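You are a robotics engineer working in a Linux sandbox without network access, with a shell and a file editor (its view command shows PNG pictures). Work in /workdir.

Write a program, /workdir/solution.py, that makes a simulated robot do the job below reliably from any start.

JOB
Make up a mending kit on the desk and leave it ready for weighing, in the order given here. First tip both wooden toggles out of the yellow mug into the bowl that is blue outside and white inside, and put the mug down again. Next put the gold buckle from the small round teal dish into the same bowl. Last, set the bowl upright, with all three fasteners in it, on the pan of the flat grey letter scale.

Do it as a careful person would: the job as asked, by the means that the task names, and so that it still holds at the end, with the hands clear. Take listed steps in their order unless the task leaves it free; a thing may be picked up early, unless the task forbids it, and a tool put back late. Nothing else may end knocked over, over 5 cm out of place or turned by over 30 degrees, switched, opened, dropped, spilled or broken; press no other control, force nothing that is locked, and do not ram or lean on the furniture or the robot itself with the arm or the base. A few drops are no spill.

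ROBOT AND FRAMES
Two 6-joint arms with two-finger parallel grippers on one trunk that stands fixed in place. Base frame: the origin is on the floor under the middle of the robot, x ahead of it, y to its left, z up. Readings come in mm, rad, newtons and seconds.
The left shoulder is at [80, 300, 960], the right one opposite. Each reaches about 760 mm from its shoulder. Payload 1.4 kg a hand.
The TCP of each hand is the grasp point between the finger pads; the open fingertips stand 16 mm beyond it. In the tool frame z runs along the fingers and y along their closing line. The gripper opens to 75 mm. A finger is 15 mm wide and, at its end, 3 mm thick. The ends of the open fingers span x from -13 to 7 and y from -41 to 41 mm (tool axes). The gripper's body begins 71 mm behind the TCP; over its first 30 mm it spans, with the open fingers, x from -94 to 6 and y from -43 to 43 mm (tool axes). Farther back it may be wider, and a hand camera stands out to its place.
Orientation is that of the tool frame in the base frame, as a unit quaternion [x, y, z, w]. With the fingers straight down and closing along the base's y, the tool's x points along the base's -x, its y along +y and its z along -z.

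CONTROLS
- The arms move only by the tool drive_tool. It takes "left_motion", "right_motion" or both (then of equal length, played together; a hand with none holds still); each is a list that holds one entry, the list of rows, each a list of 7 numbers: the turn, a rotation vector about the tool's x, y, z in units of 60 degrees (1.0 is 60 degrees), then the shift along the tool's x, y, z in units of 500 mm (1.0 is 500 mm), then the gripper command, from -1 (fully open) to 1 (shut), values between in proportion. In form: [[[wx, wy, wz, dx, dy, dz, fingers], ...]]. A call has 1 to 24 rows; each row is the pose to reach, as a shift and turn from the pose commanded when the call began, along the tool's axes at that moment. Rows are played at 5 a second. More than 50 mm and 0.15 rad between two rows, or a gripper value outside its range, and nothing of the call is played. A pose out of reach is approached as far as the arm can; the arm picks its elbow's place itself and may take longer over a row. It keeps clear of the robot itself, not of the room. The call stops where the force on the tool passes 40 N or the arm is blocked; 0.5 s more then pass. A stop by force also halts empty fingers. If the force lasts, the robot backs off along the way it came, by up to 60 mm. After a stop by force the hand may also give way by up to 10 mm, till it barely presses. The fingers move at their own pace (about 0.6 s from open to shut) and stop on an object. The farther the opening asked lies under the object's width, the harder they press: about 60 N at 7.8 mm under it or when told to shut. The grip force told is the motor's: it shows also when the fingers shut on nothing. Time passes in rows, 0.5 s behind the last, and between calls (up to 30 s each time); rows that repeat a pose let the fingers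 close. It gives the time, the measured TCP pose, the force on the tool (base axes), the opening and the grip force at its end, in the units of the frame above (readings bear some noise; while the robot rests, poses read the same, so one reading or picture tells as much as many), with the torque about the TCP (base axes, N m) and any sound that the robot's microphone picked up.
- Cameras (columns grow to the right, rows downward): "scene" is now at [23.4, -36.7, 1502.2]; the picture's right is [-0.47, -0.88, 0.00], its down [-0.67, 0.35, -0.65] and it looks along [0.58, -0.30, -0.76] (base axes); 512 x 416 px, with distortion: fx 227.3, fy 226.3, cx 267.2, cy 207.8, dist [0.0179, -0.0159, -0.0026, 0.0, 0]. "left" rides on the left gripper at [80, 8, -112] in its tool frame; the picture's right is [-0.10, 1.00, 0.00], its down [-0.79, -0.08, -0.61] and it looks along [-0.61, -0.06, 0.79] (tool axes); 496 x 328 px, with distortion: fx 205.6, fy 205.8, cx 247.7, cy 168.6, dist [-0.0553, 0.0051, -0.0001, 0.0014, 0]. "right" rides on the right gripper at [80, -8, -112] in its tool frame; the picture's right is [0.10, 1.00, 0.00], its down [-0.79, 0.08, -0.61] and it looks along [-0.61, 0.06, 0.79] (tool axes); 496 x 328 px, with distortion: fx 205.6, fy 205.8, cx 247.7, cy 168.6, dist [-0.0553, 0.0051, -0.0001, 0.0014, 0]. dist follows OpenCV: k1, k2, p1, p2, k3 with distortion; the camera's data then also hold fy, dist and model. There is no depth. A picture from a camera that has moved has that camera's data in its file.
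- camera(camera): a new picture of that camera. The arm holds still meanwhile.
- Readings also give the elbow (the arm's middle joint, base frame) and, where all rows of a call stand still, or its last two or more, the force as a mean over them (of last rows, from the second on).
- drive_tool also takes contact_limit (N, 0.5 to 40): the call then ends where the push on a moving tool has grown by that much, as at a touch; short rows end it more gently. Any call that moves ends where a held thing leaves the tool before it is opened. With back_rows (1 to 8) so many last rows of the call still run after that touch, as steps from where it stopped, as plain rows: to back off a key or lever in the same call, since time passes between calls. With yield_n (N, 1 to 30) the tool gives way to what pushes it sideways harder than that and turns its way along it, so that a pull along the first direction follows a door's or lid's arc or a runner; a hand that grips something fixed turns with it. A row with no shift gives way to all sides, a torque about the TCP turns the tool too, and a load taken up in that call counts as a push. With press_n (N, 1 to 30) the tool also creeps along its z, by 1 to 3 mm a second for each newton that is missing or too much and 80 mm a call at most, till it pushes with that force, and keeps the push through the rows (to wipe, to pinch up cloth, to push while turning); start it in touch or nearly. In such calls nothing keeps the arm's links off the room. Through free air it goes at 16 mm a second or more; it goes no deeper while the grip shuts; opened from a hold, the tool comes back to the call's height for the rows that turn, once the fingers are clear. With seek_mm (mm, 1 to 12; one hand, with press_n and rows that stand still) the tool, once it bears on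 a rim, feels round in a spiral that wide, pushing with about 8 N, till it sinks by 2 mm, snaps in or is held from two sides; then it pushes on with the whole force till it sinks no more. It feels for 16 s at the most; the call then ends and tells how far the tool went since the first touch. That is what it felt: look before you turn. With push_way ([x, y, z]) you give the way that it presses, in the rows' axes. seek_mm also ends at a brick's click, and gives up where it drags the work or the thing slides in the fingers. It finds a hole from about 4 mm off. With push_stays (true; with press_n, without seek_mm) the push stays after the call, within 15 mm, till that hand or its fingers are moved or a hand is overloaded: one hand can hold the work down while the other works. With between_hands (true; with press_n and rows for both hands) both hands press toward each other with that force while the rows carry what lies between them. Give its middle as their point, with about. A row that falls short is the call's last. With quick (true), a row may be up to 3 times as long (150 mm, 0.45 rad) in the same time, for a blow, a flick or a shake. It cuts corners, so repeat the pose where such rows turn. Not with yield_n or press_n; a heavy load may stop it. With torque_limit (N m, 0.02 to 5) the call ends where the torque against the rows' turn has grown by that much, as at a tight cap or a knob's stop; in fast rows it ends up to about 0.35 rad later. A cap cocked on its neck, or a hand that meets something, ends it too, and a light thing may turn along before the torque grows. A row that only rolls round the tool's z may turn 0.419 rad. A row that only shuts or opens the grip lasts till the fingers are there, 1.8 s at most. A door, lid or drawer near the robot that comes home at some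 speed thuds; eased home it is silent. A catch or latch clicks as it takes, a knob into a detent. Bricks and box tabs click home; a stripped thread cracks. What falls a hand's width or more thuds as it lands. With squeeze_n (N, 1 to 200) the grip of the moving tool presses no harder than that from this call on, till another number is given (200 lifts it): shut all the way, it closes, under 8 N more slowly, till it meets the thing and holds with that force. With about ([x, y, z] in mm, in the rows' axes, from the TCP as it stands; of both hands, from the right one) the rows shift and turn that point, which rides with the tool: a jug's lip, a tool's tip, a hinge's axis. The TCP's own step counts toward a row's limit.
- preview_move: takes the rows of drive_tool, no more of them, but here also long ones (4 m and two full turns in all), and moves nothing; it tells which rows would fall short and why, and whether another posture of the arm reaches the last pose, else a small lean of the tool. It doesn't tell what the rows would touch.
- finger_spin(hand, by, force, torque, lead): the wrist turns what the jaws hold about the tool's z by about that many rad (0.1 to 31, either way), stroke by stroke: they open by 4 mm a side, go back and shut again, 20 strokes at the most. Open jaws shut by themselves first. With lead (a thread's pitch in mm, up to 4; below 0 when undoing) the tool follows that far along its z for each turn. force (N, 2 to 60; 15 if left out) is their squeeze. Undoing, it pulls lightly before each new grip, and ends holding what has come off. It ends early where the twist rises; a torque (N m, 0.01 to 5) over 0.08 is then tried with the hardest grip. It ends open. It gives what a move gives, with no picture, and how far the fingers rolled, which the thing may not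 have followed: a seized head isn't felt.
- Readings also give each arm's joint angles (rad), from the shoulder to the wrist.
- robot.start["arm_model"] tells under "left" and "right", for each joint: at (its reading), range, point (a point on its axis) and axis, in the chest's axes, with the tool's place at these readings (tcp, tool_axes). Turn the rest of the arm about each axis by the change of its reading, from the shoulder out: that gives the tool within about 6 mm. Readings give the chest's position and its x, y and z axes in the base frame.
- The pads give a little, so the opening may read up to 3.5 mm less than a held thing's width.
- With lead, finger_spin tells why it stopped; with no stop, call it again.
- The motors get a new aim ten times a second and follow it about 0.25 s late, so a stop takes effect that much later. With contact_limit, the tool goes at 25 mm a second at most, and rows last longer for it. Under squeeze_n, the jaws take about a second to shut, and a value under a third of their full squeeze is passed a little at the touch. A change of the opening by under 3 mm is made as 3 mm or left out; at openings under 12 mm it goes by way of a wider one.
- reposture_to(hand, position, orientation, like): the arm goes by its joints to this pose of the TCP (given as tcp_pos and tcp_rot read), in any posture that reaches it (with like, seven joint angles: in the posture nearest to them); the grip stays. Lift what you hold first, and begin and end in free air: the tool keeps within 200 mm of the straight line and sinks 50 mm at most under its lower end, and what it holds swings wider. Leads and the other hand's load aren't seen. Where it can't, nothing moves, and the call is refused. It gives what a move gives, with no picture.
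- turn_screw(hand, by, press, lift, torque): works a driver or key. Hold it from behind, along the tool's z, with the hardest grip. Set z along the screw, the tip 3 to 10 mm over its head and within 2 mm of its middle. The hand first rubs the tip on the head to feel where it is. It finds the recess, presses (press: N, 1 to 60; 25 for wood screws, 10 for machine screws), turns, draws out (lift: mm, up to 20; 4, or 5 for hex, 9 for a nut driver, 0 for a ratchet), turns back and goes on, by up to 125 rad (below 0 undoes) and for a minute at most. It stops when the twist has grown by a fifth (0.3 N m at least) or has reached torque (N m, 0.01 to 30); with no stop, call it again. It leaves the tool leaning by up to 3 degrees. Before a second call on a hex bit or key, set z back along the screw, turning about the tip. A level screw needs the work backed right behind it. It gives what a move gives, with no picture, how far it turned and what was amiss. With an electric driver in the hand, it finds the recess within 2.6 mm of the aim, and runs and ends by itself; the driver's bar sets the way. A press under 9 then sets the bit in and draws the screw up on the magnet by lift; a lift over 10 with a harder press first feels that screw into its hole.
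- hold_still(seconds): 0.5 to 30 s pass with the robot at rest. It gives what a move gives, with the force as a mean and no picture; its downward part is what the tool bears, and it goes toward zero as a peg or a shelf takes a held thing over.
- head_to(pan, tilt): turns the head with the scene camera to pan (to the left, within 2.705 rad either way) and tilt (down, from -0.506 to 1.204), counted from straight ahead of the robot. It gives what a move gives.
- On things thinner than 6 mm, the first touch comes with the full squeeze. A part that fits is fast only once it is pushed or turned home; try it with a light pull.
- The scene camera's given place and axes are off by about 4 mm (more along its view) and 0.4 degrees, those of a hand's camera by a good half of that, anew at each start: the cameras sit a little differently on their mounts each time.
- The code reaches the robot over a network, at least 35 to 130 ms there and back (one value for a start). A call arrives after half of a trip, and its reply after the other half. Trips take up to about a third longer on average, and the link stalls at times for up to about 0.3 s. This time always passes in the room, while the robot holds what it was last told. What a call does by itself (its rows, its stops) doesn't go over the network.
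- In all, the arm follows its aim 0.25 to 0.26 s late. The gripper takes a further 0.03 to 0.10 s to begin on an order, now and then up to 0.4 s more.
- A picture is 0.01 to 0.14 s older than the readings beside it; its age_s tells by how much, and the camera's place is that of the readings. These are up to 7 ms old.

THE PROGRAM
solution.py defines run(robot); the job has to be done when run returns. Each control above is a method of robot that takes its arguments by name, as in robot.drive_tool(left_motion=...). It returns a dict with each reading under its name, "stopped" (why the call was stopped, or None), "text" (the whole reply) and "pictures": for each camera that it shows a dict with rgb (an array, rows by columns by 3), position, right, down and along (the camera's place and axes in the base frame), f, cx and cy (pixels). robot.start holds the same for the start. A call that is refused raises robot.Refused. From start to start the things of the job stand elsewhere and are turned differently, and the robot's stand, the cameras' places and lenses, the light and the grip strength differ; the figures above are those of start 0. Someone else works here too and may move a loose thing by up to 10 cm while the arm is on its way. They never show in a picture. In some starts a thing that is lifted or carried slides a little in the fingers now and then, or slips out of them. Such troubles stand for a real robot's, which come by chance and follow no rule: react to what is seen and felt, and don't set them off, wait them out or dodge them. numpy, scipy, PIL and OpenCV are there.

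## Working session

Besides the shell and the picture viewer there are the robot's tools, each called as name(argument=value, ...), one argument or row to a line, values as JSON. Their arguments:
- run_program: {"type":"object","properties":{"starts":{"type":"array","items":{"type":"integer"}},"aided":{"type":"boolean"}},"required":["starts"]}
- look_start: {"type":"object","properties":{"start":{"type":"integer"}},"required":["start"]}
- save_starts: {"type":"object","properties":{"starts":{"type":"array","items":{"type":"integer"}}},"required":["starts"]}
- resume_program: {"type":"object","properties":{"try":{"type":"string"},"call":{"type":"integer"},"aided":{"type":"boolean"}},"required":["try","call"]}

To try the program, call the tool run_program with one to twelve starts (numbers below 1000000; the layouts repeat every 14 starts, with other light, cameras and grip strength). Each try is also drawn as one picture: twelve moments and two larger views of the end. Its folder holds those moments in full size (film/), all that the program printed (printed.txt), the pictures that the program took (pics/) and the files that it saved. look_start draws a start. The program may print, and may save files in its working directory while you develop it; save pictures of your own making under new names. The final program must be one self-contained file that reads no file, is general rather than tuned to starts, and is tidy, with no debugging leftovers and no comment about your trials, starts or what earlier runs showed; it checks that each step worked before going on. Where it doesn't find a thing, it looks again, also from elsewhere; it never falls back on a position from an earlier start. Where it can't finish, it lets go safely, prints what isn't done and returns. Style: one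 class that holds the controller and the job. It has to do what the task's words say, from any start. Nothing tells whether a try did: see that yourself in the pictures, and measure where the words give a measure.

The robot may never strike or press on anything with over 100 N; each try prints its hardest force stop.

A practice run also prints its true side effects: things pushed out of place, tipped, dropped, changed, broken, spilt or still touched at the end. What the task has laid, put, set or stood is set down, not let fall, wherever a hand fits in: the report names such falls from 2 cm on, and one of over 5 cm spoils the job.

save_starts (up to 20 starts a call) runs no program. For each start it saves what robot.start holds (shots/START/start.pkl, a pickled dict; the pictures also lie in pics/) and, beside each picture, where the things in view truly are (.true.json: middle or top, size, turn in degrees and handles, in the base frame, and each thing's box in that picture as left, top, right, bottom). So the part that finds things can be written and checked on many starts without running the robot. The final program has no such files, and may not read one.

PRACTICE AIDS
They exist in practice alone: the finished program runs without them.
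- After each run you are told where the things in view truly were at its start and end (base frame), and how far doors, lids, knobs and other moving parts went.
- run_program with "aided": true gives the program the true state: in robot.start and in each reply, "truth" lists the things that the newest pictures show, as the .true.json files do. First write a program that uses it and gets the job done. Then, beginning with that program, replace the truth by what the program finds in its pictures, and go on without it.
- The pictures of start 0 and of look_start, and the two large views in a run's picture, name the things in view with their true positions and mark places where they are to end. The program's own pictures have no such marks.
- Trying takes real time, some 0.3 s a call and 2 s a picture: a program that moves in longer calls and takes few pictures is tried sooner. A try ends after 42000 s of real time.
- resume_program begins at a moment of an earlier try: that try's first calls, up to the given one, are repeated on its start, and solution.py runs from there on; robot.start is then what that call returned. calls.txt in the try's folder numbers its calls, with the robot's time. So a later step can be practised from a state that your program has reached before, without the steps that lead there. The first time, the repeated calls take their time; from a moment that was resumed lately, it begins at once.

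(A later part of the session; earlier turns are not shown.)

View /workdir/v/m0.png

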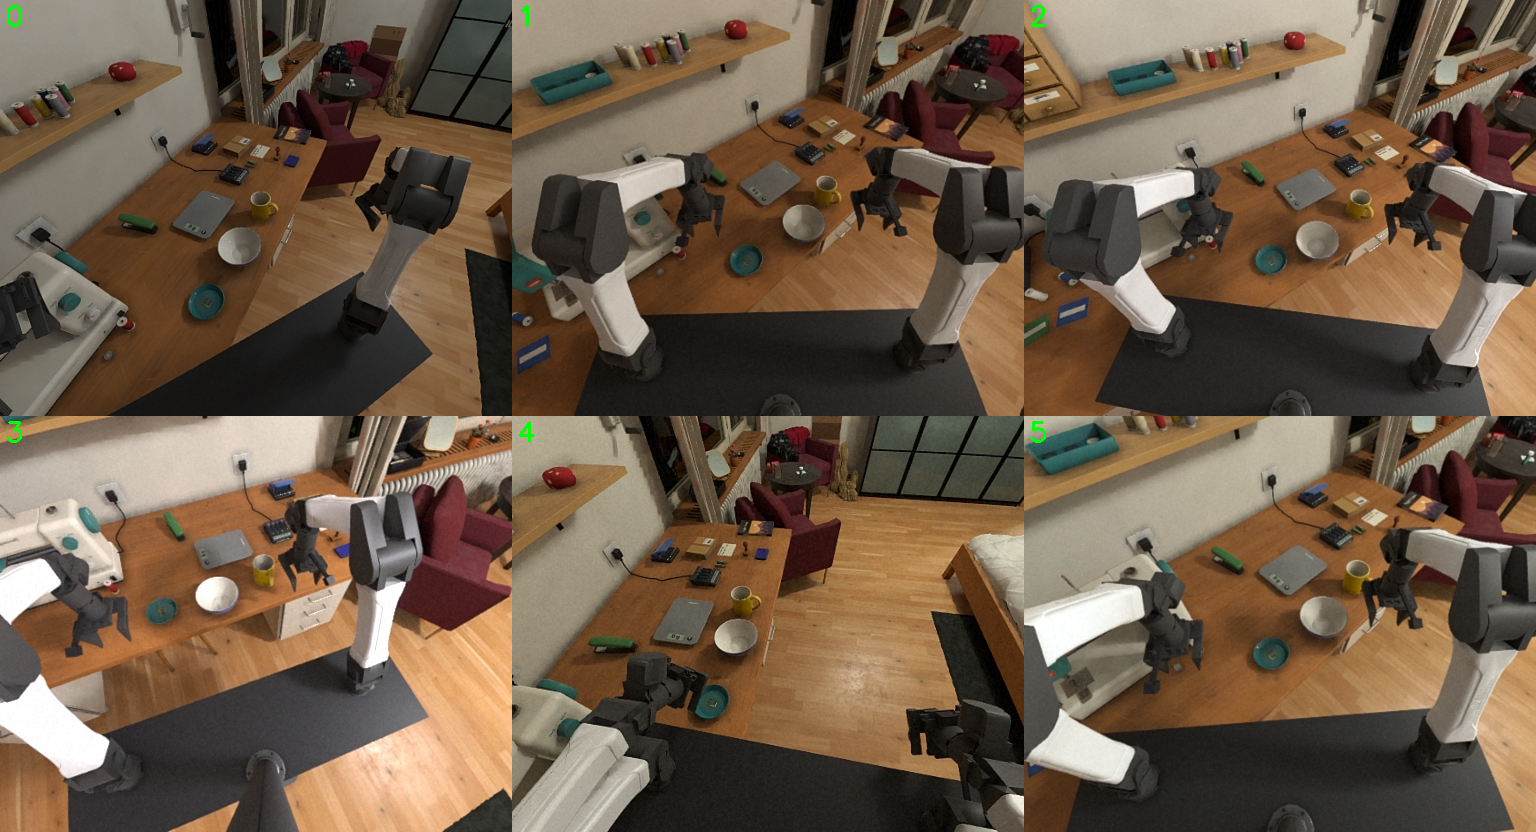

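View /workdir/v/m1.png

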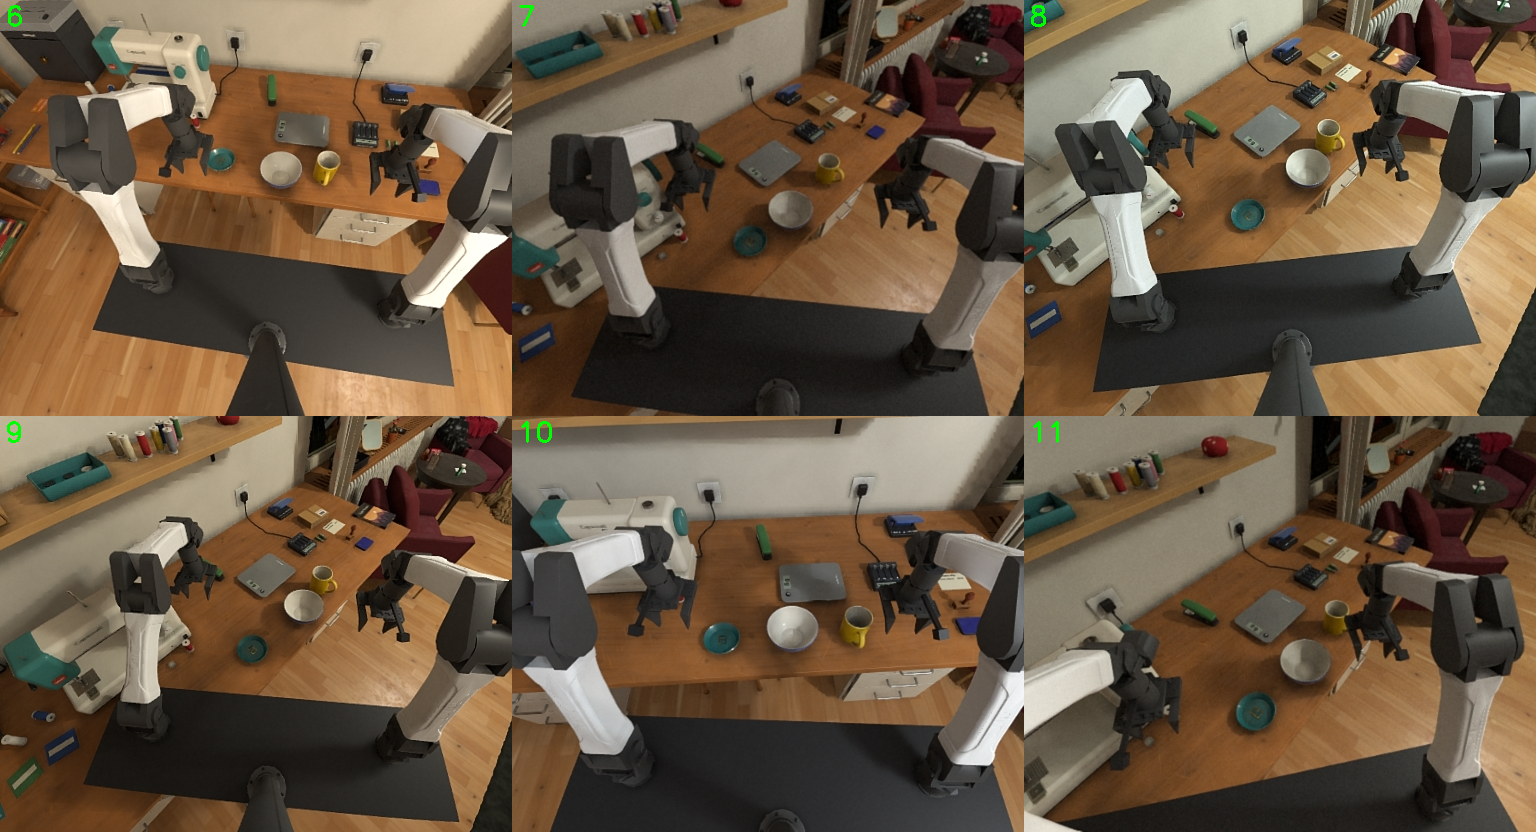

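View /workdir/v/m2.png

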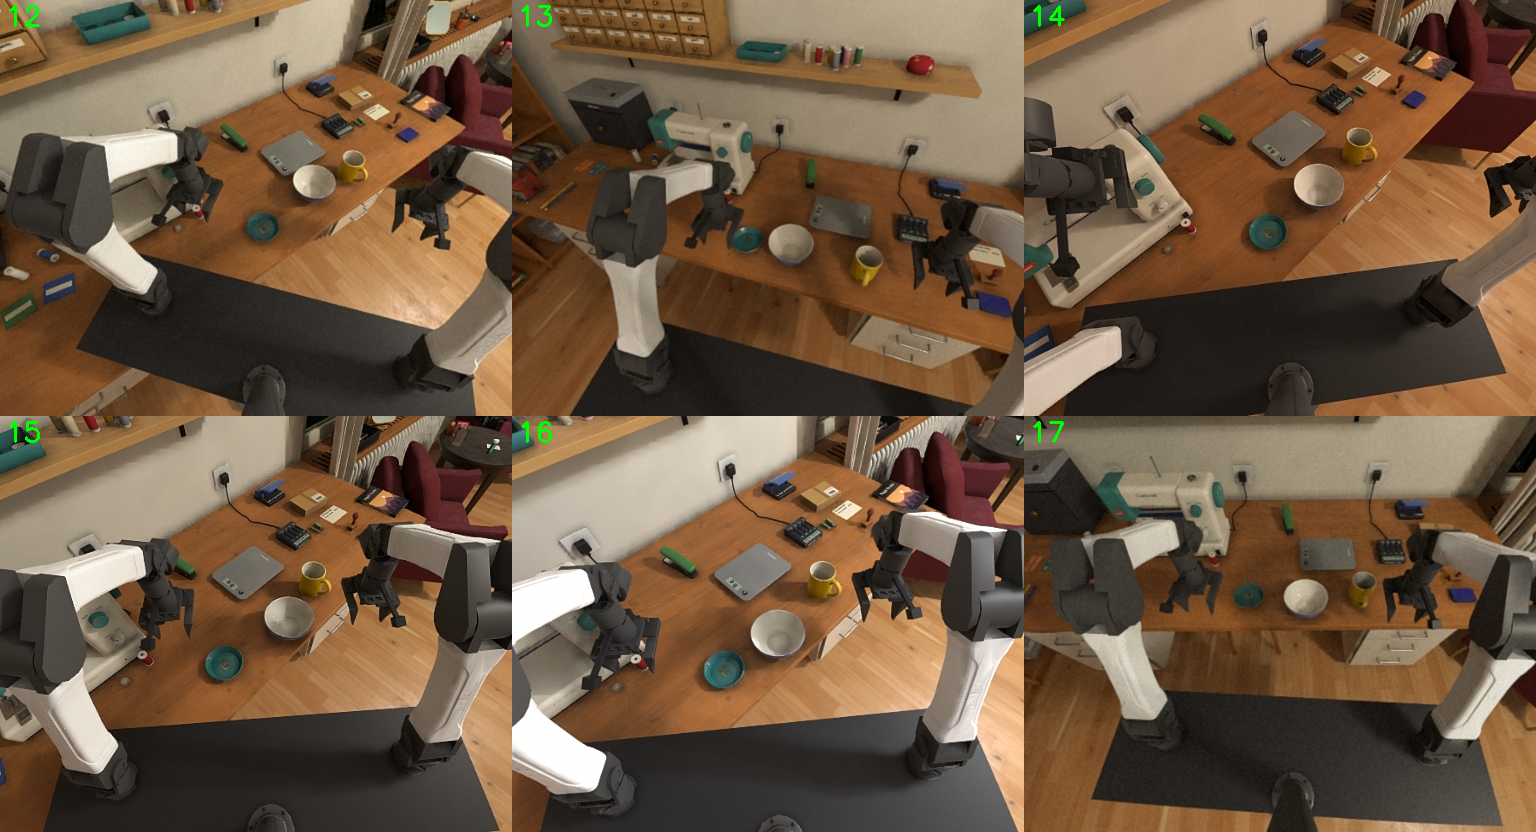

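```bash
cd /workdir; mkdir -p dev; cat > dev/base.py <<'E'
import numpy as np, cv2, pickle, time
from scipy.spatial.transform import Rotation as Rot

def unit(v):
    v=np.asarray(v,float); return v/np.linalg.norm(v)
def rot(v): return Rot.from_rotvec(v).as_matrix()
def rotvec(R): return Rot.from_matrix(R).as_rotvec()
def pose(R,p):
    T=np.eye(4); T[:3,:3]=R; T[:3,3]=p; return T
def inv(T):
    return pose(T[:3,:3].T,-T[:3,:3].T@T[:3,3])
def tool_rot(az,tilt,roll=0.):
    """tool down, leaning outward by tilt toward azimuth az, rolled about own z"""
    D=np.diag([-1.,1,-1])
    return rot([0,0,az])@rot([0,-tilt,0])@D@rot([0,0,roll])
def between(A,B,s):
    return pose(A[:3,:3]@rot(s*rotvec(A[:3,:3].T@B[:3,:3])),A[:3,3]+s*(B[:3,3]-A[:3,3]))

class Dev:
    def __init__(s,robot):
        s.r=robot; s.last=robot.start; s.log=[('start',None,robot.start,None)]
        s.cmd={h:s.read(h) for h in('left','right')}
        s.grip={h:1-2*min(s.last[h+'_gripper_width'],75)/75 for h in('left','right')}
    def read(s,h,d=None):
        d=d or s.last
        return pose(Rot.from_quat(d[h+'_tcp_rot']).as_matrix(),d[h+'_tcp_pos'])
    def call(s,name,**k):
        d=getattr(s.r,name)(**k)
        if 'left_tcp_pos' in d: s.last=d
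        s.log.append((name,k,d,{h:s.cmd[h].copy() for h in s.cmd}))
        return d
    def path(s,h,Ts,step=30,turn=0.1,grip=None,hold=0,**k):
        P=[];A=s.cmd[h]
        for B in Ts:
            n=max(1,int(np.ceil(max(np.linalg.norm(B[:3,3]-A[:3,3])/step,np.linalg.norm(rotvec(A[:3,:3].T@B[:3,:3]))/turn))))
            P+=[between(A,B,(i+1)/n) for i in range(n)];A=B
        P+=[P[-1]]*hold
        if grip is not None: s.grip[h]=1-2*grip/75
        while P:
            C,P=P[:24],P[24:]
            I=inv(s.cmd[h]);rows=[]
            for T in C:
                D=I@T
                rows.append([float(x) for x in(*(rotvec(D[:3,:3])/(np.pi/3)),*(D[:3,3]/500),s.grip[h])])
            s.cmd[h]=C[-1]
            d=s.call('drive_tool',**{h+'_motion':[rows]},**k)
            if d['stopped']:
                print('STOPPED',d['stopped']); s.cmd[h]=s.read(h); break
        return d
    def rep(s,h,tag=''):
        T=s.read(h);C=s.cmd[h];d=s.last
        print(tag,'t',d['clock'],'pos',T[:3,3],'d',np.round(T[:3,3]-C[:3,3],1),'dr',np.round(np.degrees(rotvec(T[:3,:3]@C[:3,:3].T)),1),'F',d[h+'_wrist_force'],'w',d[h+'_gripper_width'],d[h+'_grasp_force'])
    def pic(s,c):
        return s.call('camera',camera=c)
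    def save(s):
        pickle.dump(s.log,open('log.pkl','wb'))
def look_pose(h,target,az,el,dist):
    """hand camera looks at target from azimuth az (direction of view), el below horizontal"""
    tilt=np.pi/2-el-np.radians(37.7-12)
    R=tool_rot(az,tilt)
    v=np.array([np.cos(az)*np.cos(el),np.sin(az)*np.cos(el),-np.sin(el)])
    cam=np.array(target)-dist*v
    return pose(R,cam-R@np.array([80,8 if h=='left' else -8,-112.]))
E
cat > dev/e1.py <<'E'
def run(robot):
    s=Dev(robot)
    T={t['name']:t for t in robot.start['truth']} if isinstance(robot.start['truth'],list) else robot.start['truth']
    print(type(robot.start['truth']), list(T)[:30])
    try:
        h='right'
        d=s.path(h,[s.cmd[h]],hold=2); print(d['text']); print(d.keys(), d['pictures'].keys()); s.rep(h)
        mug=np.array([456,-204,830.]); bowl=np.array([433,-18,810.]); dish=np.array([417,194,770.])
        r=np.radians
        up=s.cmd[h].copy(); up[2,3]=1000
        s.path(h,[up]); s.rep(h)
        for tg,az,el,dist in [(mug,r(10),r(88),220),(mug,r(10),r(65),230),(mug,r(55),r(45),260),(bowl,r(35),r(75),260),(bowl,r(35),r(45),300),([656,-103,778],r(20),r(60),300)]:
            s.path(h,[look_pose(h,tg,az,el,dist)],hold=1); s.rep(h)
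            d=s.pic(h)
        print(d['text'],d.keys()); print(d['truth'])
        h='left'
        for tg,az,el,dist in [(dish,r(-15),r(70),200),(dish,r(-15),r(85),180)]:
            s.path(h,[look_pose(h,tg,az,el,dist)],hold=1); s.rep(h)
            d=s.pic(h)
        s.pic('scene')
    finally:
        s.save()
E
cat dev/base.py dev/e1.py > solution.py
```

```text
(no output)
```

run_program(
  starts=[10],
  aided=true,
)

```text
start 10: the program ran to its end; ended at 20 s after 19 calls; force stops 0; side effects: none; picture: runs/002_start10/film.png
truly, at the start (base frame, mm): mug middle [437.0, -206.0, 807.0], turned -175.0 degrees; cereal bowl middle [433.0, -18.0, 794.0], turned -139.0 degrees; belt buckle middle [417.0, 194.0, 766.0], turned -175.0 degrees; letter scale pan top [656.0, -103.0, 778.0], turned -175.0 degrees; trinket dish middle [417.0, 194.0, 771.0], turned -175.0 degrees; thread spool middle [571.0, 359.0, 787.0], turned -132.0 degrees; sewing machine switch middle [604.0, 347.0, 795.0], turned to -0.0 degrees (shut 0.0, open 20.0); sewing speed dial middle [615.0, 380.0, 875.0], turned to 0.0 degrees (shut 0.0, open 70.0); stitch selector middle [615.0, 380.0, 965.0], turned to 0.0 degrees (shut 0.0, open 70.0); battery charger middle [684.0, -343.0, 776.0], turned -85.0 degrees; handwheel middle [696.0, 319.0, 975.0], turned to -0.0 degrees (shut 0.0, open 360.0); ink pad middle [491.0, -583.0, 766.0], turned -85.0 degrees; charger contact 1 middle [710.0, -308.0, 790.0], slid to -0.0 (shut 0.0, open 4.0); charger contact 2 middle [712.0, -329.0, 790.0], slid to -0.0 (shut 0.0, open 4.0); charger contact 3 middle [714.0, -351.0, 790.0], slid to -0.0 (shut 0.0, open 4.0); rubber stamp middle [571.0, -575.0, 794.0],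 turned -85.0 degrees
truly, at the end (base frame, mm): mug middle [437.0, -206.0, 807.0], turned -175.0 degrees; cereal bowl middle [433.0, -18.0, 794.0], turned -139.0 degrees; belt buckle middle [417.0, 194.0, 766.0], turned -175.0 degrees; letter scale pan top [656.0, -103.0, 778.0], turned -175.0 degrees; trinket dish middle [417.0, 194.0, 771.0], turned -175.0 degrees; thread spool middle [571.0, 359.0, 787.0], turned -132.0 degrees; sewing machine switch middle [604.0, 347.0, 795.0], turned to -0.0 degrees (shut 0.0, open 20.0); letter scale tare button middle [591.0, -5.0, 779.0], slid to -0.0 (shut 0.0, open 2.0); stitch selector middle [615.0, 380.0, 965.0], turned to 0.0 degrees (shut 0.0, open 70.0); charger contact 1 middle [710.0, -308.0, 790.0], slid to -0.0 (shut 0.0, open 4.0); charger contact 2 middle [712.0, -329.0, 790.0], slid to -0.0 (shut 0.0, open 4.0); handwheel middle [696.0, 319.0, 975.0], turned to -0.0 degrees (shut 0.0, open 360.0); battery charger middle [684.0, -343.0, 776.0], turned -85.0 degrees; letter scale middle [654.0, -85.0, 769.0], turned -175.0 degrees; charger contact 3 middle [714.0, -351.0, 790.0], slid to -0.0 (shut 0.0, open 4.0); charger contact 4 middle [716.0, -373.0, 790.0], slid to -0.0 (shut 0.0, open 4.0)
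truly, parts that move: sewing machine switch turns from 0 (shut) to 20 (open) degrees: -0 at the start, -0 to -0 on the way, -0 at the end; sewing speed dial turns from 0 (shut) to 70 (open) degrees: 0 at the start, 0 to 0 on the way, 0 at the end; stitch selector turns from 0 (shut) to 70 (open) degrees: 0 at the start, 0 to 0 on the way, 0 at the end; handwheel turns from 0 (shut) to 360 (open) degrees: -0 at the start, -0 to -0 on the way, -0 at the end; charger contact 1 slides from 0 (shut) to 4 (open) mm: -0 at the start, -0 to -0 on the way, -0 at the end; charger contact 2 slides from 0 (shut) to 4 (open) mm: -0 at the start, -0 to -0 on the way, -0 at the end; charger contact 3 slides from 0 (shut) to 4 (open) mm: -0 at the start, -0 to -0 on the way, -0 at the end; winder spindle turns from 0 (shut) to 360 (open) degrees: 0 at the start, 0 to 0 on the way, 0 at the end
.0]}, {'name': 'belt buckle', 'centre': [417.0, 194.0, 766.0], 'size': [32.0, 24.0, 4.0], 'yaw': -175.0, 'tilt': 0, 'foot_top_z': [764.0, 768.0]}, {'name': 'letter scale pan', 'top': [656.0, -103.0, 778.0], 'size': [146.0, 140.0], 'yaw': -175.0}, {'name': 'trinket dish', 'centre': [417.0, 194.0, 771.0], 'size': [110.0, 105.0, 22.0], 'yaw': -175.0, 'tilt': 0, 'foot_top_z': [760.0, 782.0]}, {'name': 'thread spool', 'centre': [571.0, 359.0, 787.0], 'size': [25.0, 25.0, 55.0], 'yaw': -132.0, 'tilt': 0, 'foot_top_z': [760.0, 815.0]}, {'name': 'sewing machine switch', 'centre': [604.0, 347.0, 795.0], 'handles': [[600.0, 347.0, 795.0]], 'moves': 'turns', 'axis': [-0.1, 1.0, 0.0], 'pivot': [607.0, 348.0, 796.0], 'now': -0.0, 'shut_open': [0.0, 20.0]}, {'name': 'sewing speed dial', 'centre': [615.0, 380.0, 875.0], 'handles': [[613.0, 380.0, 875.0]], 'moves': 'turns', 'axis': [1.0, 0.1, 0.0], 'pivot': [624.0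, 381.0, 875.0], 'now': 0.0, 'shut_open': [0.0, 70.0]}, {'name': 'stitch selector', 'centre': [615.0, 380.0, 965.0], 'handles': [[613.0, 380.0, 965.0]], 'moves': 'turns', 'axis': [1.0, 0.1, 0.0], 'pivot': [624.0, 381.0, 965.0], 'now': 0.0, 'shut_open': [0.0, 70.0]}, {'name': 'handwheel', 'centre': [696.0, 319.0, 975.0], 'handles': [[696.0, 318.0, 975.0]], 'moves': 'turns', 'axis': [0.1, -1.0, 0.0], 'pivot': [696.0, 321.0, 975.0], 'now': -0.0, 'shut_open': [0.0, 360.0]}, {'name': 'charger contact 1', 'centre': [710.0, -308.0, 790.0], 'moves': 'slides', 'axis': [1.0, 0.1, 0.0], 'now': -0.0, 'shut_open': [0.0, 4.0]}, {'name': 'charger contact 2', 'centre': [712.0, -329.0, 790.0], 'moves': 'slides', 'axis': [1.0, 0.1, 0.0], 'now': -0.0, 'shut_open': [0.0, 4.0]}, {'name': 'winder spindle', 'centre': [689.0, 391.0, 1033.0], 'moves': 'turns', 'axis': [0.0, 0.0, 1.0], 'pivot': [689.0, 391.0, 1030.0], 'now': 0.0, 'shut_open': [0.0, 360.0]}, {'name': 'battery charger', 'centre': [684.0, -343.0, 776.0], 'size': [100.0, 110.0, 32.0], 'yaw': -85.0, 'tilt': 0, 'foot_top_z': [760.0, 792.0]}, {'name': 'letter scale', 'centre': [654.0, -85.0, 769.0], 'size': [170.0, 220.0, 18.0], 'yaw': -175.0, 'tilt': 0, 'foot_top_z': [760.0, 778.0]}, {'name': 'charger contact 3', 'centre': [714.0, -351.0, 790.0], 'moves': 'slides', 'axis': [1.0, 0.1, 0.0], 'now': -0.0, 'shut_open': [0.0, 4.0]}]
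 t 18.0 pos [412.9 186.7 841.2] d [-2.1  0.4  2.7] dr [-0.3 -0.3 -0.1] F [-5.0, 2.5, -0.7] w 74.9 0.2
 t 19.6 pos [431.2 182.1 819.3] d [-2.6  0.9  3. ] dr [-0.1 -1.2  0. ] F [4.0, -1.2, 0.1] w 74.9 0.1
```

```bash
cd /workdir; R=runs/002_start10; ls $R $R/pics | head -80; cut -c1-260 $R/printed.txt | head -60; cat $R/calls.txt | cut -c1-200 | head -8
python3 -c "
import pickle,numpy as np,cv2
L=pickle.load(open('$R/log.pkl','rb'))
ims=[p['rgb'][:,:,::-1] for n,k,d,c in L if n=='camera' for cn,p in d['pictures'].items() if cn!='scene']
print(len(ims))
ims=[cv2.resize(i,None,fx=1.5,fy=1.5,interpolation=cv2.INTER_CUBIC) for i in ims]
cv2.imwrite('v/a.png',np.vstack([np.hstack(ims[:2]),np.hstack(ims[2:4])]))
cv2.imwrite('v/b.png',np.vstack([np.hstack(ims[4:6]),np.hstack(ims[6:8])]))
"
```

```text
runs/002_start10:
calls.txt
film
film.png
log.pkl
pics
printed.txt
solution.py

runs/002_start10/pics:
000_left.json
000_left.png
000_right.json
000_right.png
000_scene.json
000_scene.png
004_right.json
004_right.png
007_right.json
007_right.png
009_right.json
009_right.png
012_right.json
012_right.png
014_right.json
014_right.png
016_right.json
016_right.png
019_left.json
019_left.png
021_left.json
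021_left.png
022_scene.json
022_scene.png
<class 'list'> ['mug', 'cereal bowl', 'belt buckle', 'letter scale pan', 'trinket dish', 'thread spool', 'sewing machine switch', 'sewing speed dial', 'stitch selector', 'battery charger', 'handwheel', 'ink pad', 'charger contact 1', 'charger contact 2', 'char
clock: 1.2
left_tcp_pos: [393.1, 298.8, 890.4]
left_tcp_rot: [0.003, 1.0, -0.003, -0.009]
left_wrist_force: [-0.7, 0.4, 0.2]
left_mean force: [0.25, 0.12, 0.16]
left_wrist_torque: [0.01, 0.0, 0.0]
left_gripper_width: 74.9
left_grasp_force: 0.2
left_joint angles: [0.002, 0.463, 0.0, 1.614, 1.082, 1.564, -0.005]
left_elbow: [198.0, 300.1, 1196.0]
right_tcp_pos: [397.8, -303.5, 884.4]
right_tcp_rot: [0.001, 1.0, -0.003, 0.002]
right_wrist_force: [-0.5, -0.2, -0.1]
right_mean force: [0.1, -0.29, -0.02]
right_wrist_torque: [0.02, -0.01, 0.01]
right_gripper_width: 74.9
right_grasp_force: 0.0
right_joint angles: [-0.007, 0.466, 0.0, 1.63, 1.042, 1.578, -0.005]
right_elbow: [199.0, -301.1, 1195.9]
right joints allow a turn about the tool's z of: [2.094, -2.094]
chest position: [0.1, -0.2, 960.2]
chest axes: [[1.0, 0.0, 0.0], [0.0, 1.0, 0.0], [0.0, 0.0, 1.0]]
head pan, tilt: [0.03, 1.004]
dict_keys(['stopped', 'text', 'clock', 'left_tcp_pos', 'left_tcp_rot', 'left_wrist_force', 'left_mean force', 'left_wrist_torque', 'left_gripper_width', 'left_grasp_force', 'left_joint angles', 'left_elbow', 'right_tcp_pos', 'right_tcp_rot', 'right_wrist_force
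 t 1.2 pos [ 397.8 -303.5  884.4] d [ 0.1 -0.3  0. ] dr [ 0.  -0.  -0.1] F [-0.5, -0.2, -0.1] w 74.9 0.0
 t 2.7 pos [ 395.3 -303.3  997.4] d [-2.4 -0.1 -2.6] dr [ 0.   0.5 -0.1] F [-8.1, 0.1, -4.1] w 74.9 0.0
 t 3.5 pos [ 406.2 -288.8  989.9] d [-68.7 -96.2  74.7] dr [  1.7 -21.2  -8.5] F [-10.0, -0.5, -4.7] w 74.9 0.1
 t 5.5 pos [ 367.6 -290.8  982.6] d [-68.7 -91.5  57.1] dr [  1.4 -20.4  -8.7] F [4.4, -0.6, 2.1] w 74.9 0.1
 t 8.3 pos [ 330.7 -343.5  980.2] d [-77.8 -85.7  45.6] dr [  1.4 -20.8  -8.7] F [3.3, 0.6, 0.6] w 74.9 0.2
 t 11.1 pos [ 373.2 -108.7  999.2] d [-47.4 -91.8  63. ] dr [  1.8 -21.1  -8.5] F [-5.2, -4.9, -3.4] w 74.9 0.1
 t 13.2 pos [ 295.4 -146.7  974.3] d [-51.4 -78.1  31.4] dr [  1.5 -20.3  -8.8] F [1.3, 1.4, 2.1] w 74.9 0.0
 t 16.0 pos [ 522.3 -232.7 1053.4] d [ -72.9 -116.1  121.3] dr [  1.4 -21.6  -8.6] F [-11.3, -2.1, -7.2] w 74.9 0.0
taken dict_keys(['stopped', 'text', 'taken', 'truth', 'pictures'])
[{'name': 'mug', 'centre': [437.0, -206.0, 807.0], 'size': [116.0, 78.0, 95.0], 'yaw': -175.0, 'tilt': 0, 'foot_top_z': [760.0, 855.0], 'handles': [[384.0, -211.0, 815.0]]}, {'name': 'cereal bowl', 'centre': [433.0, -18.0, 794.0], 'size': [150.0, 148.0, 68.0],
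 t 18.0 pos [412.9 186.7 841.2] d [-2.1  0.4  2.7] dr [-0.3 -0.3 -0.1] F [-5.0, 2.5, -0.7] w 74.9 0.2
 t 19.6 pos [431.2 182.1 819.3] d [-2.6  0.9  3. ] dr [-0.1 -1.2  0. ] F [4.0, -1.2, 0.1] w 74.9 0.1
1 1.2 s drive_tool
2 2.7 s drive_tool
3 3.5 s drive_tool
4 3.6 s camera
5 5.5 s drive_tool
6 5.6 s camera
7 8.3 s drive_tool
8 8.4 s camera
8
```

```bash
cd /workdir; R=runs/002_start10; python3 -c "
import pickle,numpy as np,cv2
L=pickle.load(open('$R/log.pkl','rb'))
n,k,d,c=L[3]
print(np.round(k['right_motion'][0],3)); print(d['text']); print(list(d.keys()), d['pictures'].keys(), d['stopped'])
print(L[4][2]['text'], L[4][2]['taken'])
"
```

```text
[[ 0.005  0.066 -0.028 -0.026  0.037  0.028 -0.997]
 [ 0.01   0.132 -0.055 -0.051  0.074  0.056 -0.997]
 [ 0.014  0.199 -0.083 -0.077  0.111  0.084 -0.997]
 [ 0.019  0.265 -0.11  -0.102  0.148  0.113 -0.997]
 [ 0.024  0.331 -0.138 -0.128  0.185  0.141 -0.997]
 [ 0.029  0.397 -0.166 -0.154  0.222  0.169 -0.997]
 [ 0.029  0.397 -0.166 -0.154  0.222  0.169 -0.997]]
clock: 3.5
left_tcp_pos: [393.1, 298.8, 890.4]
left_tcp_rot: [0.002, 1.0, -0.003, -0.009]
left_wrist_force: [0.6, 1.1, -0.1]
left_wrist_torque: [-0.02, 0.02, 0.02]
left_gripper_width: 74.9
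left_grasp_force: 0.2
left_joint angles: [0.0, 0.463, 0.0, 1.614, 1.082, 1.564, -0.005]
left_elbow: [198.0, 300.1, 1196.0]
right_tcp_pos: [406.2, -288.8, 989.9]
right_tcp_rot: [-0.011, 1.0, -0.004, -0.021]
right_wrist_force: [-10.0, -0.5, -4.7]
right_wrist_torque: [0.0, -0.07, 0.0]
right_gripper_width: 74.9
right_grasp_force: 0.1
right_joint angles: [0.033, 0.522, 0.0, 1.134, 1.529, 1.576, 0.012]
right_elbow: [210.9, -295.1, 1189.1]
right hand out of reach, approached as far as the arm can: row 1 (row 1: joint 4 at its end (1 is at the shoulder); short by 6.0 mm and 0.017 rad)
right joints allow a turn about the tool's z of: [2.094, -2.094]
chest position: [0.1, -0.2, 960.2]
chest axes: [[1.0, 0.0, 0.0], [0.0, 1.0, 0.0], [0.0, 0.0, 1.0]]
head pan, tilt: [0.03, 1.004]
['stopped', 'text', 'clock', 'left_tcp_pos', 'left_tcp_rot', 'left_wrist_force', 'left_wrist_torque', 'left_gripper_width', 'left_grasp_force', 'left_joint angles', 'left_elbow', 'right_tcp_pos', 'right_tcp_rot', 'right_wrist_force', 'right_wrist_torque', 'right_gripper_width', 'right_grasp_force', 'right_joint angles', 'right_elbow', 'right hand out of reach, approached as far as the arm can', "right joints allow a turn about the tool's z of", 'chest position', 'chest axes', 'head pan, tilt', 'truth', 'pictures'] dict_keys([]) None
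taken 
```

View /workdir/v/b.png

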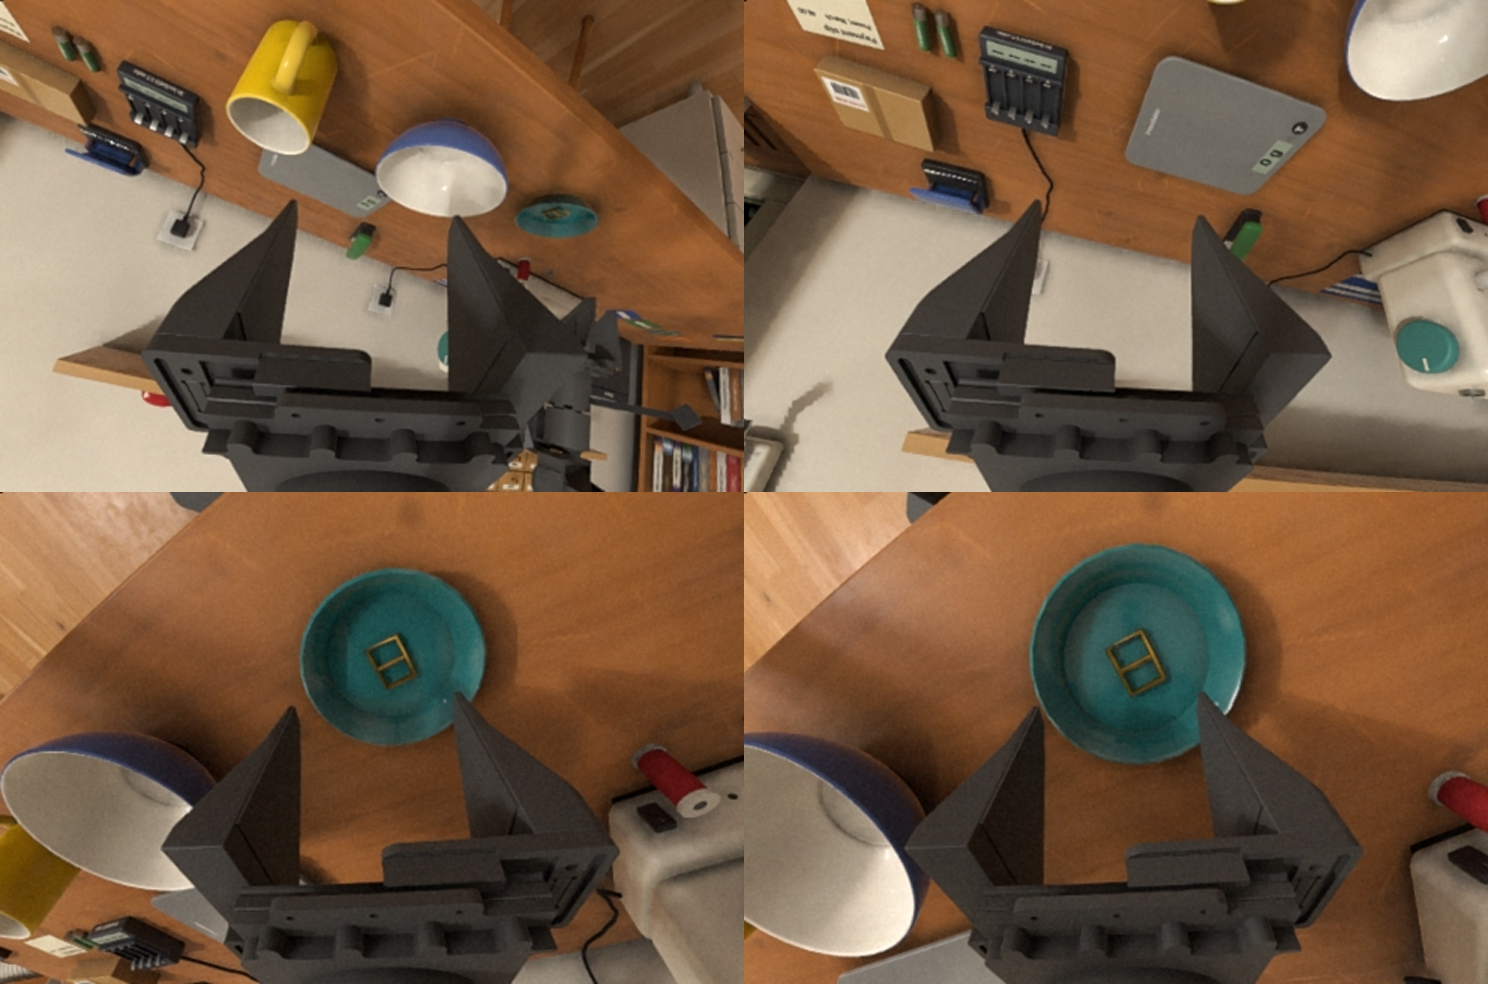

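```bash
cd /workdir; cat >> dev/base.py <<'E'

BASE={'left':np.array([60.,300,960]),'right':np.array([60.,-300,960])}
LO=np.array([-2.5,-1.536,0.035,-1.536,-1.536,-2.059]);HI=np.array([2.5,2.059,3.054,1.536,1.536,2.059])
def ik(h,T):
    T=np.asarray(T);R=T[...,:3,:3];z=R[...,2]
    W=T[...,:3,3]-166.2*z-43.9*R[...,0]-BASE[h]
    az=np.arctan2(W[...,1],W[...,0]);c,s=np.cos(az),np.sin(az)
    zr=z[...,0]*c+z[...,1]*s;zl=-z[...,0]*s+z[...,1]*c
    q5=-np.arcsin(np.clip(zl,-1,1));pitch=np.arctan2(zr,z[...,2])%(2*np.pi)
    r=np.hypot(W[...,0],W[...,1])-20-74*np.sin(pitch);v=W[...,2]-74*np.cos(pitch)
    a,b,off=264.,252.24,np.arctan2(60,245)
    d=np.hypot(r,v);cb=(d*d-a*a-b*b)/(2*a*b);bend=np.arccos(np.clip(cb,-1,1))
    q2=np.arctan2(r,v)-np.arctan2(b*np.sin(bend),a+b*np.cos(bend));q3=bend+off
    q4=(pitch-q2-q3+np.pi)%(2*np.pi)-np.pi
    x5=np.stack([np.cos(pitch)*c,np.cos(pitch)*s,-np.sin(pitch)],-1)
    q6=np.arctan2(-(x5*R[...,1]).sum(-1),(x5*R[...,0]).sum(-1))
    q=np.stack([az,q2,q3,q4,q5,q6],-1)
    m=np.minimum(np.minimum(q-LO,HI-q).min(-1),(a+b-d)/100)
    return q,m
def fk(h,q):
    R=rot([0,0,q[0]]);p=BASE[h]+R@[20,0,0]
    R=R@rot([0,q[1],0]);p=p+R@[0,0,264]
    R=R@rot([0,q[2],0]);p=p+R@[-60,0,245]
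    R=R@rot([0,q[3],0]);p=p+R@[0,0,74]
    R=R@rot([q[4],0,0])@rot([0,0,q[5]])
    return pose(R,p+R@[43.9,0,166.2])
def joints(h,d):
    q=np.array(d[h+'_joint angles'])[[0,1,3,4,5,6]];q[4]-=np.pi/2
    return q*([-1,1,1,1,-1,-1] if h=='left' else 1)
def jpath(s,h,B,**k):
    qa,_=ik(h,s.cmd[h]);qb,m=ik(h,B)
    if m<0.02: print('UNREACHABLE',np.round(qb,2),m);return None
    n=int(np.ceil(np.abs(qb-qa).max()/0.06))+1
    return s.path(h,[fk(h,qa+(qb-qa)*(i+1)/n) for i in range(n)],step=45,turn=0.14,**k)
E
python3 -c "
exec(open('dev/base.py').read())
np.set_printoptions(precision=3,suppress=True,linewidth=150)
L=pickle.load(open('runs/002_start10/log.pkl','rb'))
s=Dev.__new__(Dev)
for n,k,d,c in L:
    if n!='drive_tool':continue
    h='left' if 'left_motion' in k else 'right'
    T=s.read(h,d);q=joints(h,d);F=fk(h,q)
    print(h,q,ik(h,T)[0]-q,F[:3,3]-T[:3,3],np.degrees(rotvec(F[:3,:3]@T[:3,:3].T)))
r=np.radians
mug=np.array([456,-204,830.]); bowl=np.array([433,-18,810.]); dish=np.array([417,194,770.])
for tg,az,el,dist in [(mug,r(10),r(80),200),(mug,r(10),r(72),200),(mug,r(10),r(60),230),(mug,r(75),r(30),230),(mug,r(95),r(45),230),(bowl,r(35),r(70),230),(bowl,r(35),r(35),260),([656,-103,778],r(20),r(60),260)]:
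    T=look_pose('right',tg,az,el,dist);print(T[:3,3],ik('right',T))
"
```

```text
right [-0.007  0.466  1.63   1.042  0.007 -0.005] [ 0.     0.     0.    -0.001 -0.001  0.   ] [-0.172 -0.28   0.173] [-0.07   0.026 -0.001]
right [-0.005  0.433  1.229  1.484  0.007 -0.005] [-0.001 -0.    -0.001  0.001 -0.001  0.001] [-0.049  0.207 -0.326] [-0.067  0.026  0.116]
right [0.033 0.522 1.134 1.529 0.005 0.012] [ 0.001 -0.002  0.002 -0.001  0.002  0.   ] [ 0.195 -0.103 -0.195] [ 0.102  0.075 -0.053]
right [ 0.037 -0.016  1.827  0.986  0.016  0.012] [-0.001  0.001  0.001 -0.001 -0.002  0.001] [0.108 0.023 0.462] [-0.105 -0.064  0.089]
right [-0.257 -0.398  2.218  0.789 -0.377 -1.005] [ 0.001  0.001  0.    -0.001  0.001 -0.001] [-0.264  0.026  0.304] [ 0.085 -0.009 -0.082]
right [0.613 0.438 1.204 1.381 0.181 0.155] [-0.002  0.001 -0.    -0.002 -0.001 -0.001] [-0.614  0.103  0.141] [-0.09   0.031  0.056]
right [ 0.731 -0.361  2.232  0.658  0.302  0.152] [ 0.001  0.     0.002 -0.     0.001 -0.   ] [0.326 0.164 0.621] [ 0.102 -0.06  -0.028]
right [ 0.171  0.653  0.667  1.374  0.064 -0.044] [ 0.     0.001 -0.001  0.001  0.     0.001] [ 0.093 -0.228  0.112] [-0.026 -0.048  0.054]
left [-0.302  0.735  1.396  1.103  0.007 -0.038] [-0.001 -0.     0.001 -0.001  0.001 -0.001] [0.118 0.395 0.177] [ 0.053  0.003 -0.035]
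left [-0.3    1.154  0.801  1.527  0.007 -0.037] [ 0.001  0.    -0.002  0.002  0.002 -0.   ] [ 0.074  0.169 -0.385] [ 0.104 -0.068 -0.094]
[ 466.407 -194.042  897.492] (array([ 0.241,  1.271,  0.24 ,  1.904, -0.018,  0.064]), np.float64(-0.36812816913466007))
[ 457.042 -195.693  898.502] (array([ 0.246,  0.947,  0.799,  1.53 , -0.01 ,  0.07 ]), np.float64(0.006041473599639691))
[ 428.191 -200.78   923.499] (array([0.257, 0.539, 1.352, 1.176, 0.006, 0.082]), np.float64(0.3604083523948245))
[ 430.16  -269.528  897.559] (array([-0.07 ,  0.333,  1.786,  0.893, -0.586, -1.34 ]), np.float64(0.6428072580921751))
[ 452.398 -254.619  913.37 ] (array([ 0.081,  0.494,  1.452,  1.199, -0.337, -1.577]), np.float64(0.3374092320880986))
[420.069 -17.288 906.737] (array([ 0.659,  1.226,  0.24 ,  1.775, -0.005,  0.048]), np.float64(-0.23867621937643113))
[355.996 -62.153 900.609] (array([0.685, 0.169, 2.001, 0.461, 0.036, 0.065]), np.float64(1.0533038461647055))
[ 613.959 -109.788  897.48 ] (array([ 0.332,  1.275,  0.24 ,  1.551, -0.001, -0.017]), np.float64(-1.0209701292338957))
```

```bash
cd /workdir; cat > dev/e1.py <<'E'
def run(robot):
    s=Dev(robot)
    try:
        h='right'
        mug=np.array([456,-204,830.]); bowl=np.array([433,-18,810.]); dish=np.array([417,194,770.])
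        r=np.radians
        up=s.cmd[h].copy(); up[2,3]=950
        s.path(h,[up]); s.rep(h)
        views=[look_pose(h,*v) for v in [(mug,r(10),r(71),200),(mug,r(10),r(60),230),(mug,r(75),r(30),230),(mug,r(95),r(45),230),(bowl,r(35),r(66),230),(bowl,r(35),r(35),260),([656,-103,778],r(20),r(40),300)]]
        views+=[pose(tool_rot(r(20),r(30),r(a)),[430,-120,950]) for a in(-100,0,100)]
        views+=[pose(tool_rot(r(20),r(30),0),[430,-204,900]),pose(tool_rot(r(95),r(80),0),[400,-370,890]),pose(tool_rot(r(95),r(100),0),[400,-330,880])]
        for T in views:
            if jpath(s,h,T,hold=1) is None: continue
            s.rep(h)
            d=s.pic(h)
        s.pic('scene')
    finally:
        s.save()
E
cat dev/base.py dev/e1.py > solution.py
```

```text
(no output)
```

run_program(
  starts=[10],
)

```text
start 10: the program ran to its end; ended at 58 s after 28 calls; force stops 0; side effects: none; picture: runs/003_start10/film.png
truly, at the start (base frame, mm): mug middle [437.0, -206.0, 807.0], turned -175.0 degrees; cereal bowl middle [433.0, -18.0, 794.0], turned -139.0 degrees; belt buckle middle [417.0, 194.0, 766.0], turned -175.0 degrees; letter scale pan top [656.0, -103.0, 778.0], turned -175.0 degrees; trinket dish middle [417.0, 194.0, 771.0], turned -175.0 degrees; thread spool middle [571.0, 359.0, 787.0], turned -132.0 degrees; sewing machine switch middle [604.0, 347.0, 795.0], turned to -0.0 degrees (shut 0.0, open 20.0); sewing speed dial middle [615.0, 380.0, 875.0], turned to 0.0 degrees (shut 0.0, open 70.0); stitch selector middle [615.0, 380.0, 965.0], turned to 0.0 degrees (shut 0.0, open 70.0); battery charger middle [684.0, -343.0, 776.0], turned -85.0 degrees; handwheel middle [696.0, 319.0, 975.0], turned to -0.0 degrees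 (shut 0.0, open 360.0); ink pad middle [491.0, -583.0, 766.0], turned -85.0 degrees; charger contact 1 middle [710.0, -308.0, 790.0], slid to -0.0 (shut 0.0, open 4.0); charger contact 2 middle [712.0, -329.0, 790.0], slid to -0.0 (shut 0.0, open 4.0); charger contact 3 middle [714.0, -351.0, 790.0], slid to -0.0 (shut 0.0, open 4.0); rubber stamp middle [571.0, -575.0, 794.0], turned -85.0 degrees
truly, at the end (base frame, mm): mug middle [437.0, -206.0, 807.0], turned -175.0 degrees; cereal bowl middle [433.0, -18.0, 794.0], turned -139.0 degrees; belt buckle middle [417.0, 194.0, 766.0], turned -175.0 degrees; letter scale pan top [656.0, -103.0, 778.0], turned -175.0 degrees; trinket dish middle [417.0, 194.0, 771.0], turned -175.0 degrees; thread spool middle [571.0, 359.0, 787.0], turned -132.0 degrees; sewing machine switch middle [604.0, 347.0, 795.0], turned to -0.0 degrees (shut 0.0, open 20.0); sewing speed dial middle [615.0, 380.0, 875.0], turned to 0.0 degrees (shut 0.0, open 70.0); stitch selector middle [615.0, 380.0, 965.0], turned to 0.0 degrees (shut 0.0, open 70.0); empty bobbin middle [559.0, 438.0, 766.0], turned -175.0 degrees; letter scale tare button middle [591.0, -5.0, 779.0], slid to -0.0 (shut 0.0, open 2.0); letter scale middle [654.0, -85.0, 769.0], turned -175.0 degrees; handwheel middle [696.0, 319.0, 975.0], turned to -0.0 degrees (shut 0.0, open 360.0); charger contact 1 middle [710.0, -308.0, 790.0], slid to -0.0 (shut 0.0, open 4.0); battery charger middle [684.0, -343.0, 776.0], turned -85.0 degrees; charger contact 2 middle [712.0, -329.0, 790.0], slid to -0.0 (shut 0.0, open 4.0)
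truly, parts that move: sewing machine switch turns from 0 (shut) to 20 (open) degrees: -0 at the start, -0 to -0 on the way, -0 at the end; sewing speed dial turns from 0 (shut) to 70 (open) degrees: 0 at the start, 0 to 0 on the way, 0 at the end; stitch selector turns from 0 (shut) to 70 (open) degrees: 0 at the start, 0 to 0 on the way, 0 at the end; handwheel turns from 0 (shut) to 360 (open) degrees: -0 at the start, -0 to -0 on the way, -0 at the end; charger contact 1 slides from 0 (shut) to 4 (open) mm: -0 at the start, -0 to -0 on the way, -0 at the end; charger contact 2 slides from 0 (shut) to 4 (open) mm: -0 at the start, -0 to -0 on the way, -0 at the end; charger contact 3 slides from 0 (shut) to 4 (open) mm: -0 at the start, -0 to -0 on the way, -0 at the end; winder spindle turns from 0 (shut) to 360 (open) degrees: 0 at the start, 0 to 0 on the way, 0 at the end
 t 1.2 pos [ 396.6 -303.5  944.8] d [-1.1 -0.3 -5.2] dr [-0.1  1.  -0.1] F [0.1, -0.8, -2.9] w 74.9 0.0
 t 4.3 pos [ 457.1 -197.9  900.7] d [ 1.2 -2.   2.2] dr [-0.2 -0.5 -0.1] F [-7.3, -3.5, -1.3] w 74.9 0.0
 t 7.2 pos [ 427.6 -201.9  919.2] d [-0.6 -1.1 -4.3] dr [-0.2  0.9  0.3] F [4.4, 0.0, 0.4] w 74.9 0.0
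 t 13.9 pos [ 429.9 -269.   894.6] d [-0.3  0.5 -3. ] dr [-0.2  0.7  0. ] F [2.3, 0.3, -0.7] w 74.9 0.0
 t 16.3 pos [ 451.6 -255.4  914.7] d [-0.8 -0.8  1.3] dr [ 0.2 -0.2 -0.5] F [-4.7, -0.7, -1.5] w 74.9 0.0
UNREACHABLE [ 0.66  1.19  0.28  1.71 -0.    0.05] -0.1709543841139083
 t 23.7 pos [356.9 -63.  897.8] d [ 0.9 -0.8 -2.8] dr [-0.5  0.9  0.2] F [2.8, 2.7, 0.0] w 74.9 0.1
 t 28.1 pos [ 548.8 -132.1  905.8] d [-0.3  1.3  4.1] dr [ 0.3 -0.4 -0.2] F [-7.0, -1.7, -0.7] w 74.9 0.1
 t 34.9 pos [ 430.1 -121.   947. ] d [ 0.1 -1.  -3. ] dr [-0.1  0.7 -0.4] F [4.7, 2.6, 0.6] w 74.9 0.0
 t 42.2 pos [ 428.5 -119.8  950.7] d [-1.5  0.2  0.7] dr [-0.1 -0.3  0.5] F [-3.8, -1.6, -1.1] w 74.9 0.1
 t 49.6 pos [ 429.9 -119.3  946.2] d [-0.1  0.7 -3.8] dr [-0.7  0.3  0.5] F [2.8, 2.1, 0.6] w 74.9 0.2
 t 57.6 pos [ 429.3 -203.2  903.4] d [-0.7  0.8  3.4] dr [ 0.1 -0.5 -0.3] F [-2.1, 1.5, 0.7] w 74.9 0.0
UNREACHABLE [-0.57  1.11  1.08  2.24 -0.9  -2.92] -0.860208420435836
UNREACHABLE [-0.51  1.33  1.12  2.56 -0.95  2.89] -1.025758300624108
```

```bash
cd /workdir; cat > mont.py <<'E'
import sys,glob,cv2,numpy as np
# usage: mont.py out cols scale files...
out,cols,sc=sys.argv[1],int(sys.argv[2]),float(sys.argv[3])
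ims=[]
for f in sys.argv[4:]:
    im=cv2.imread(f); im=cv2.resize(im,None,fx=sc,fy=sc,interpolation=cv2.INTER_CUBIC if sc>=1 else cv2.INTER_AREA)
    cv2.putText(im,f.split('/')[-1][:-4],(4,16),0,0.5,(0,255,0),1); ims.append(im)
H=max(i.shape[0] for i in ims);W=max(i.shape[1] for i in ims)
rows=(len(ims)+cols-1)//cols
M=np.zeros((rows*H,cols*W,3),np.uint8)
for k,i in enumerate(ims): M[k//cols*H:k//cols*H+i.shape[0],k%cols*W:k%cols*W+i.shape[1]]=i
cv2.imwrite(out,M)
E
R=runs/003_start10; ls $R/pics/*right.png; python3 mont.py v/a.png 2 1.5 $(ls $R/pics/*right.png | sed -n 2,5p)
```

```text
runs/003_start10/pics/000_right.png
runs/003_start10/pics/003_right.png
runs/003_start10/pics/006_right.png
runs/003_start10/pics/010_right.png
runs/003_start10/pics/012_right.png
runs/003_start10/pics/016_right.png
runs/003_start10/pics/019_right.png
runs/003_start10/pics/023_right.png
runs/003_start10/pics/027_right.png
runs/003_start10/pics/031_right.png
runs/003_start10/pics/035_right.png
```

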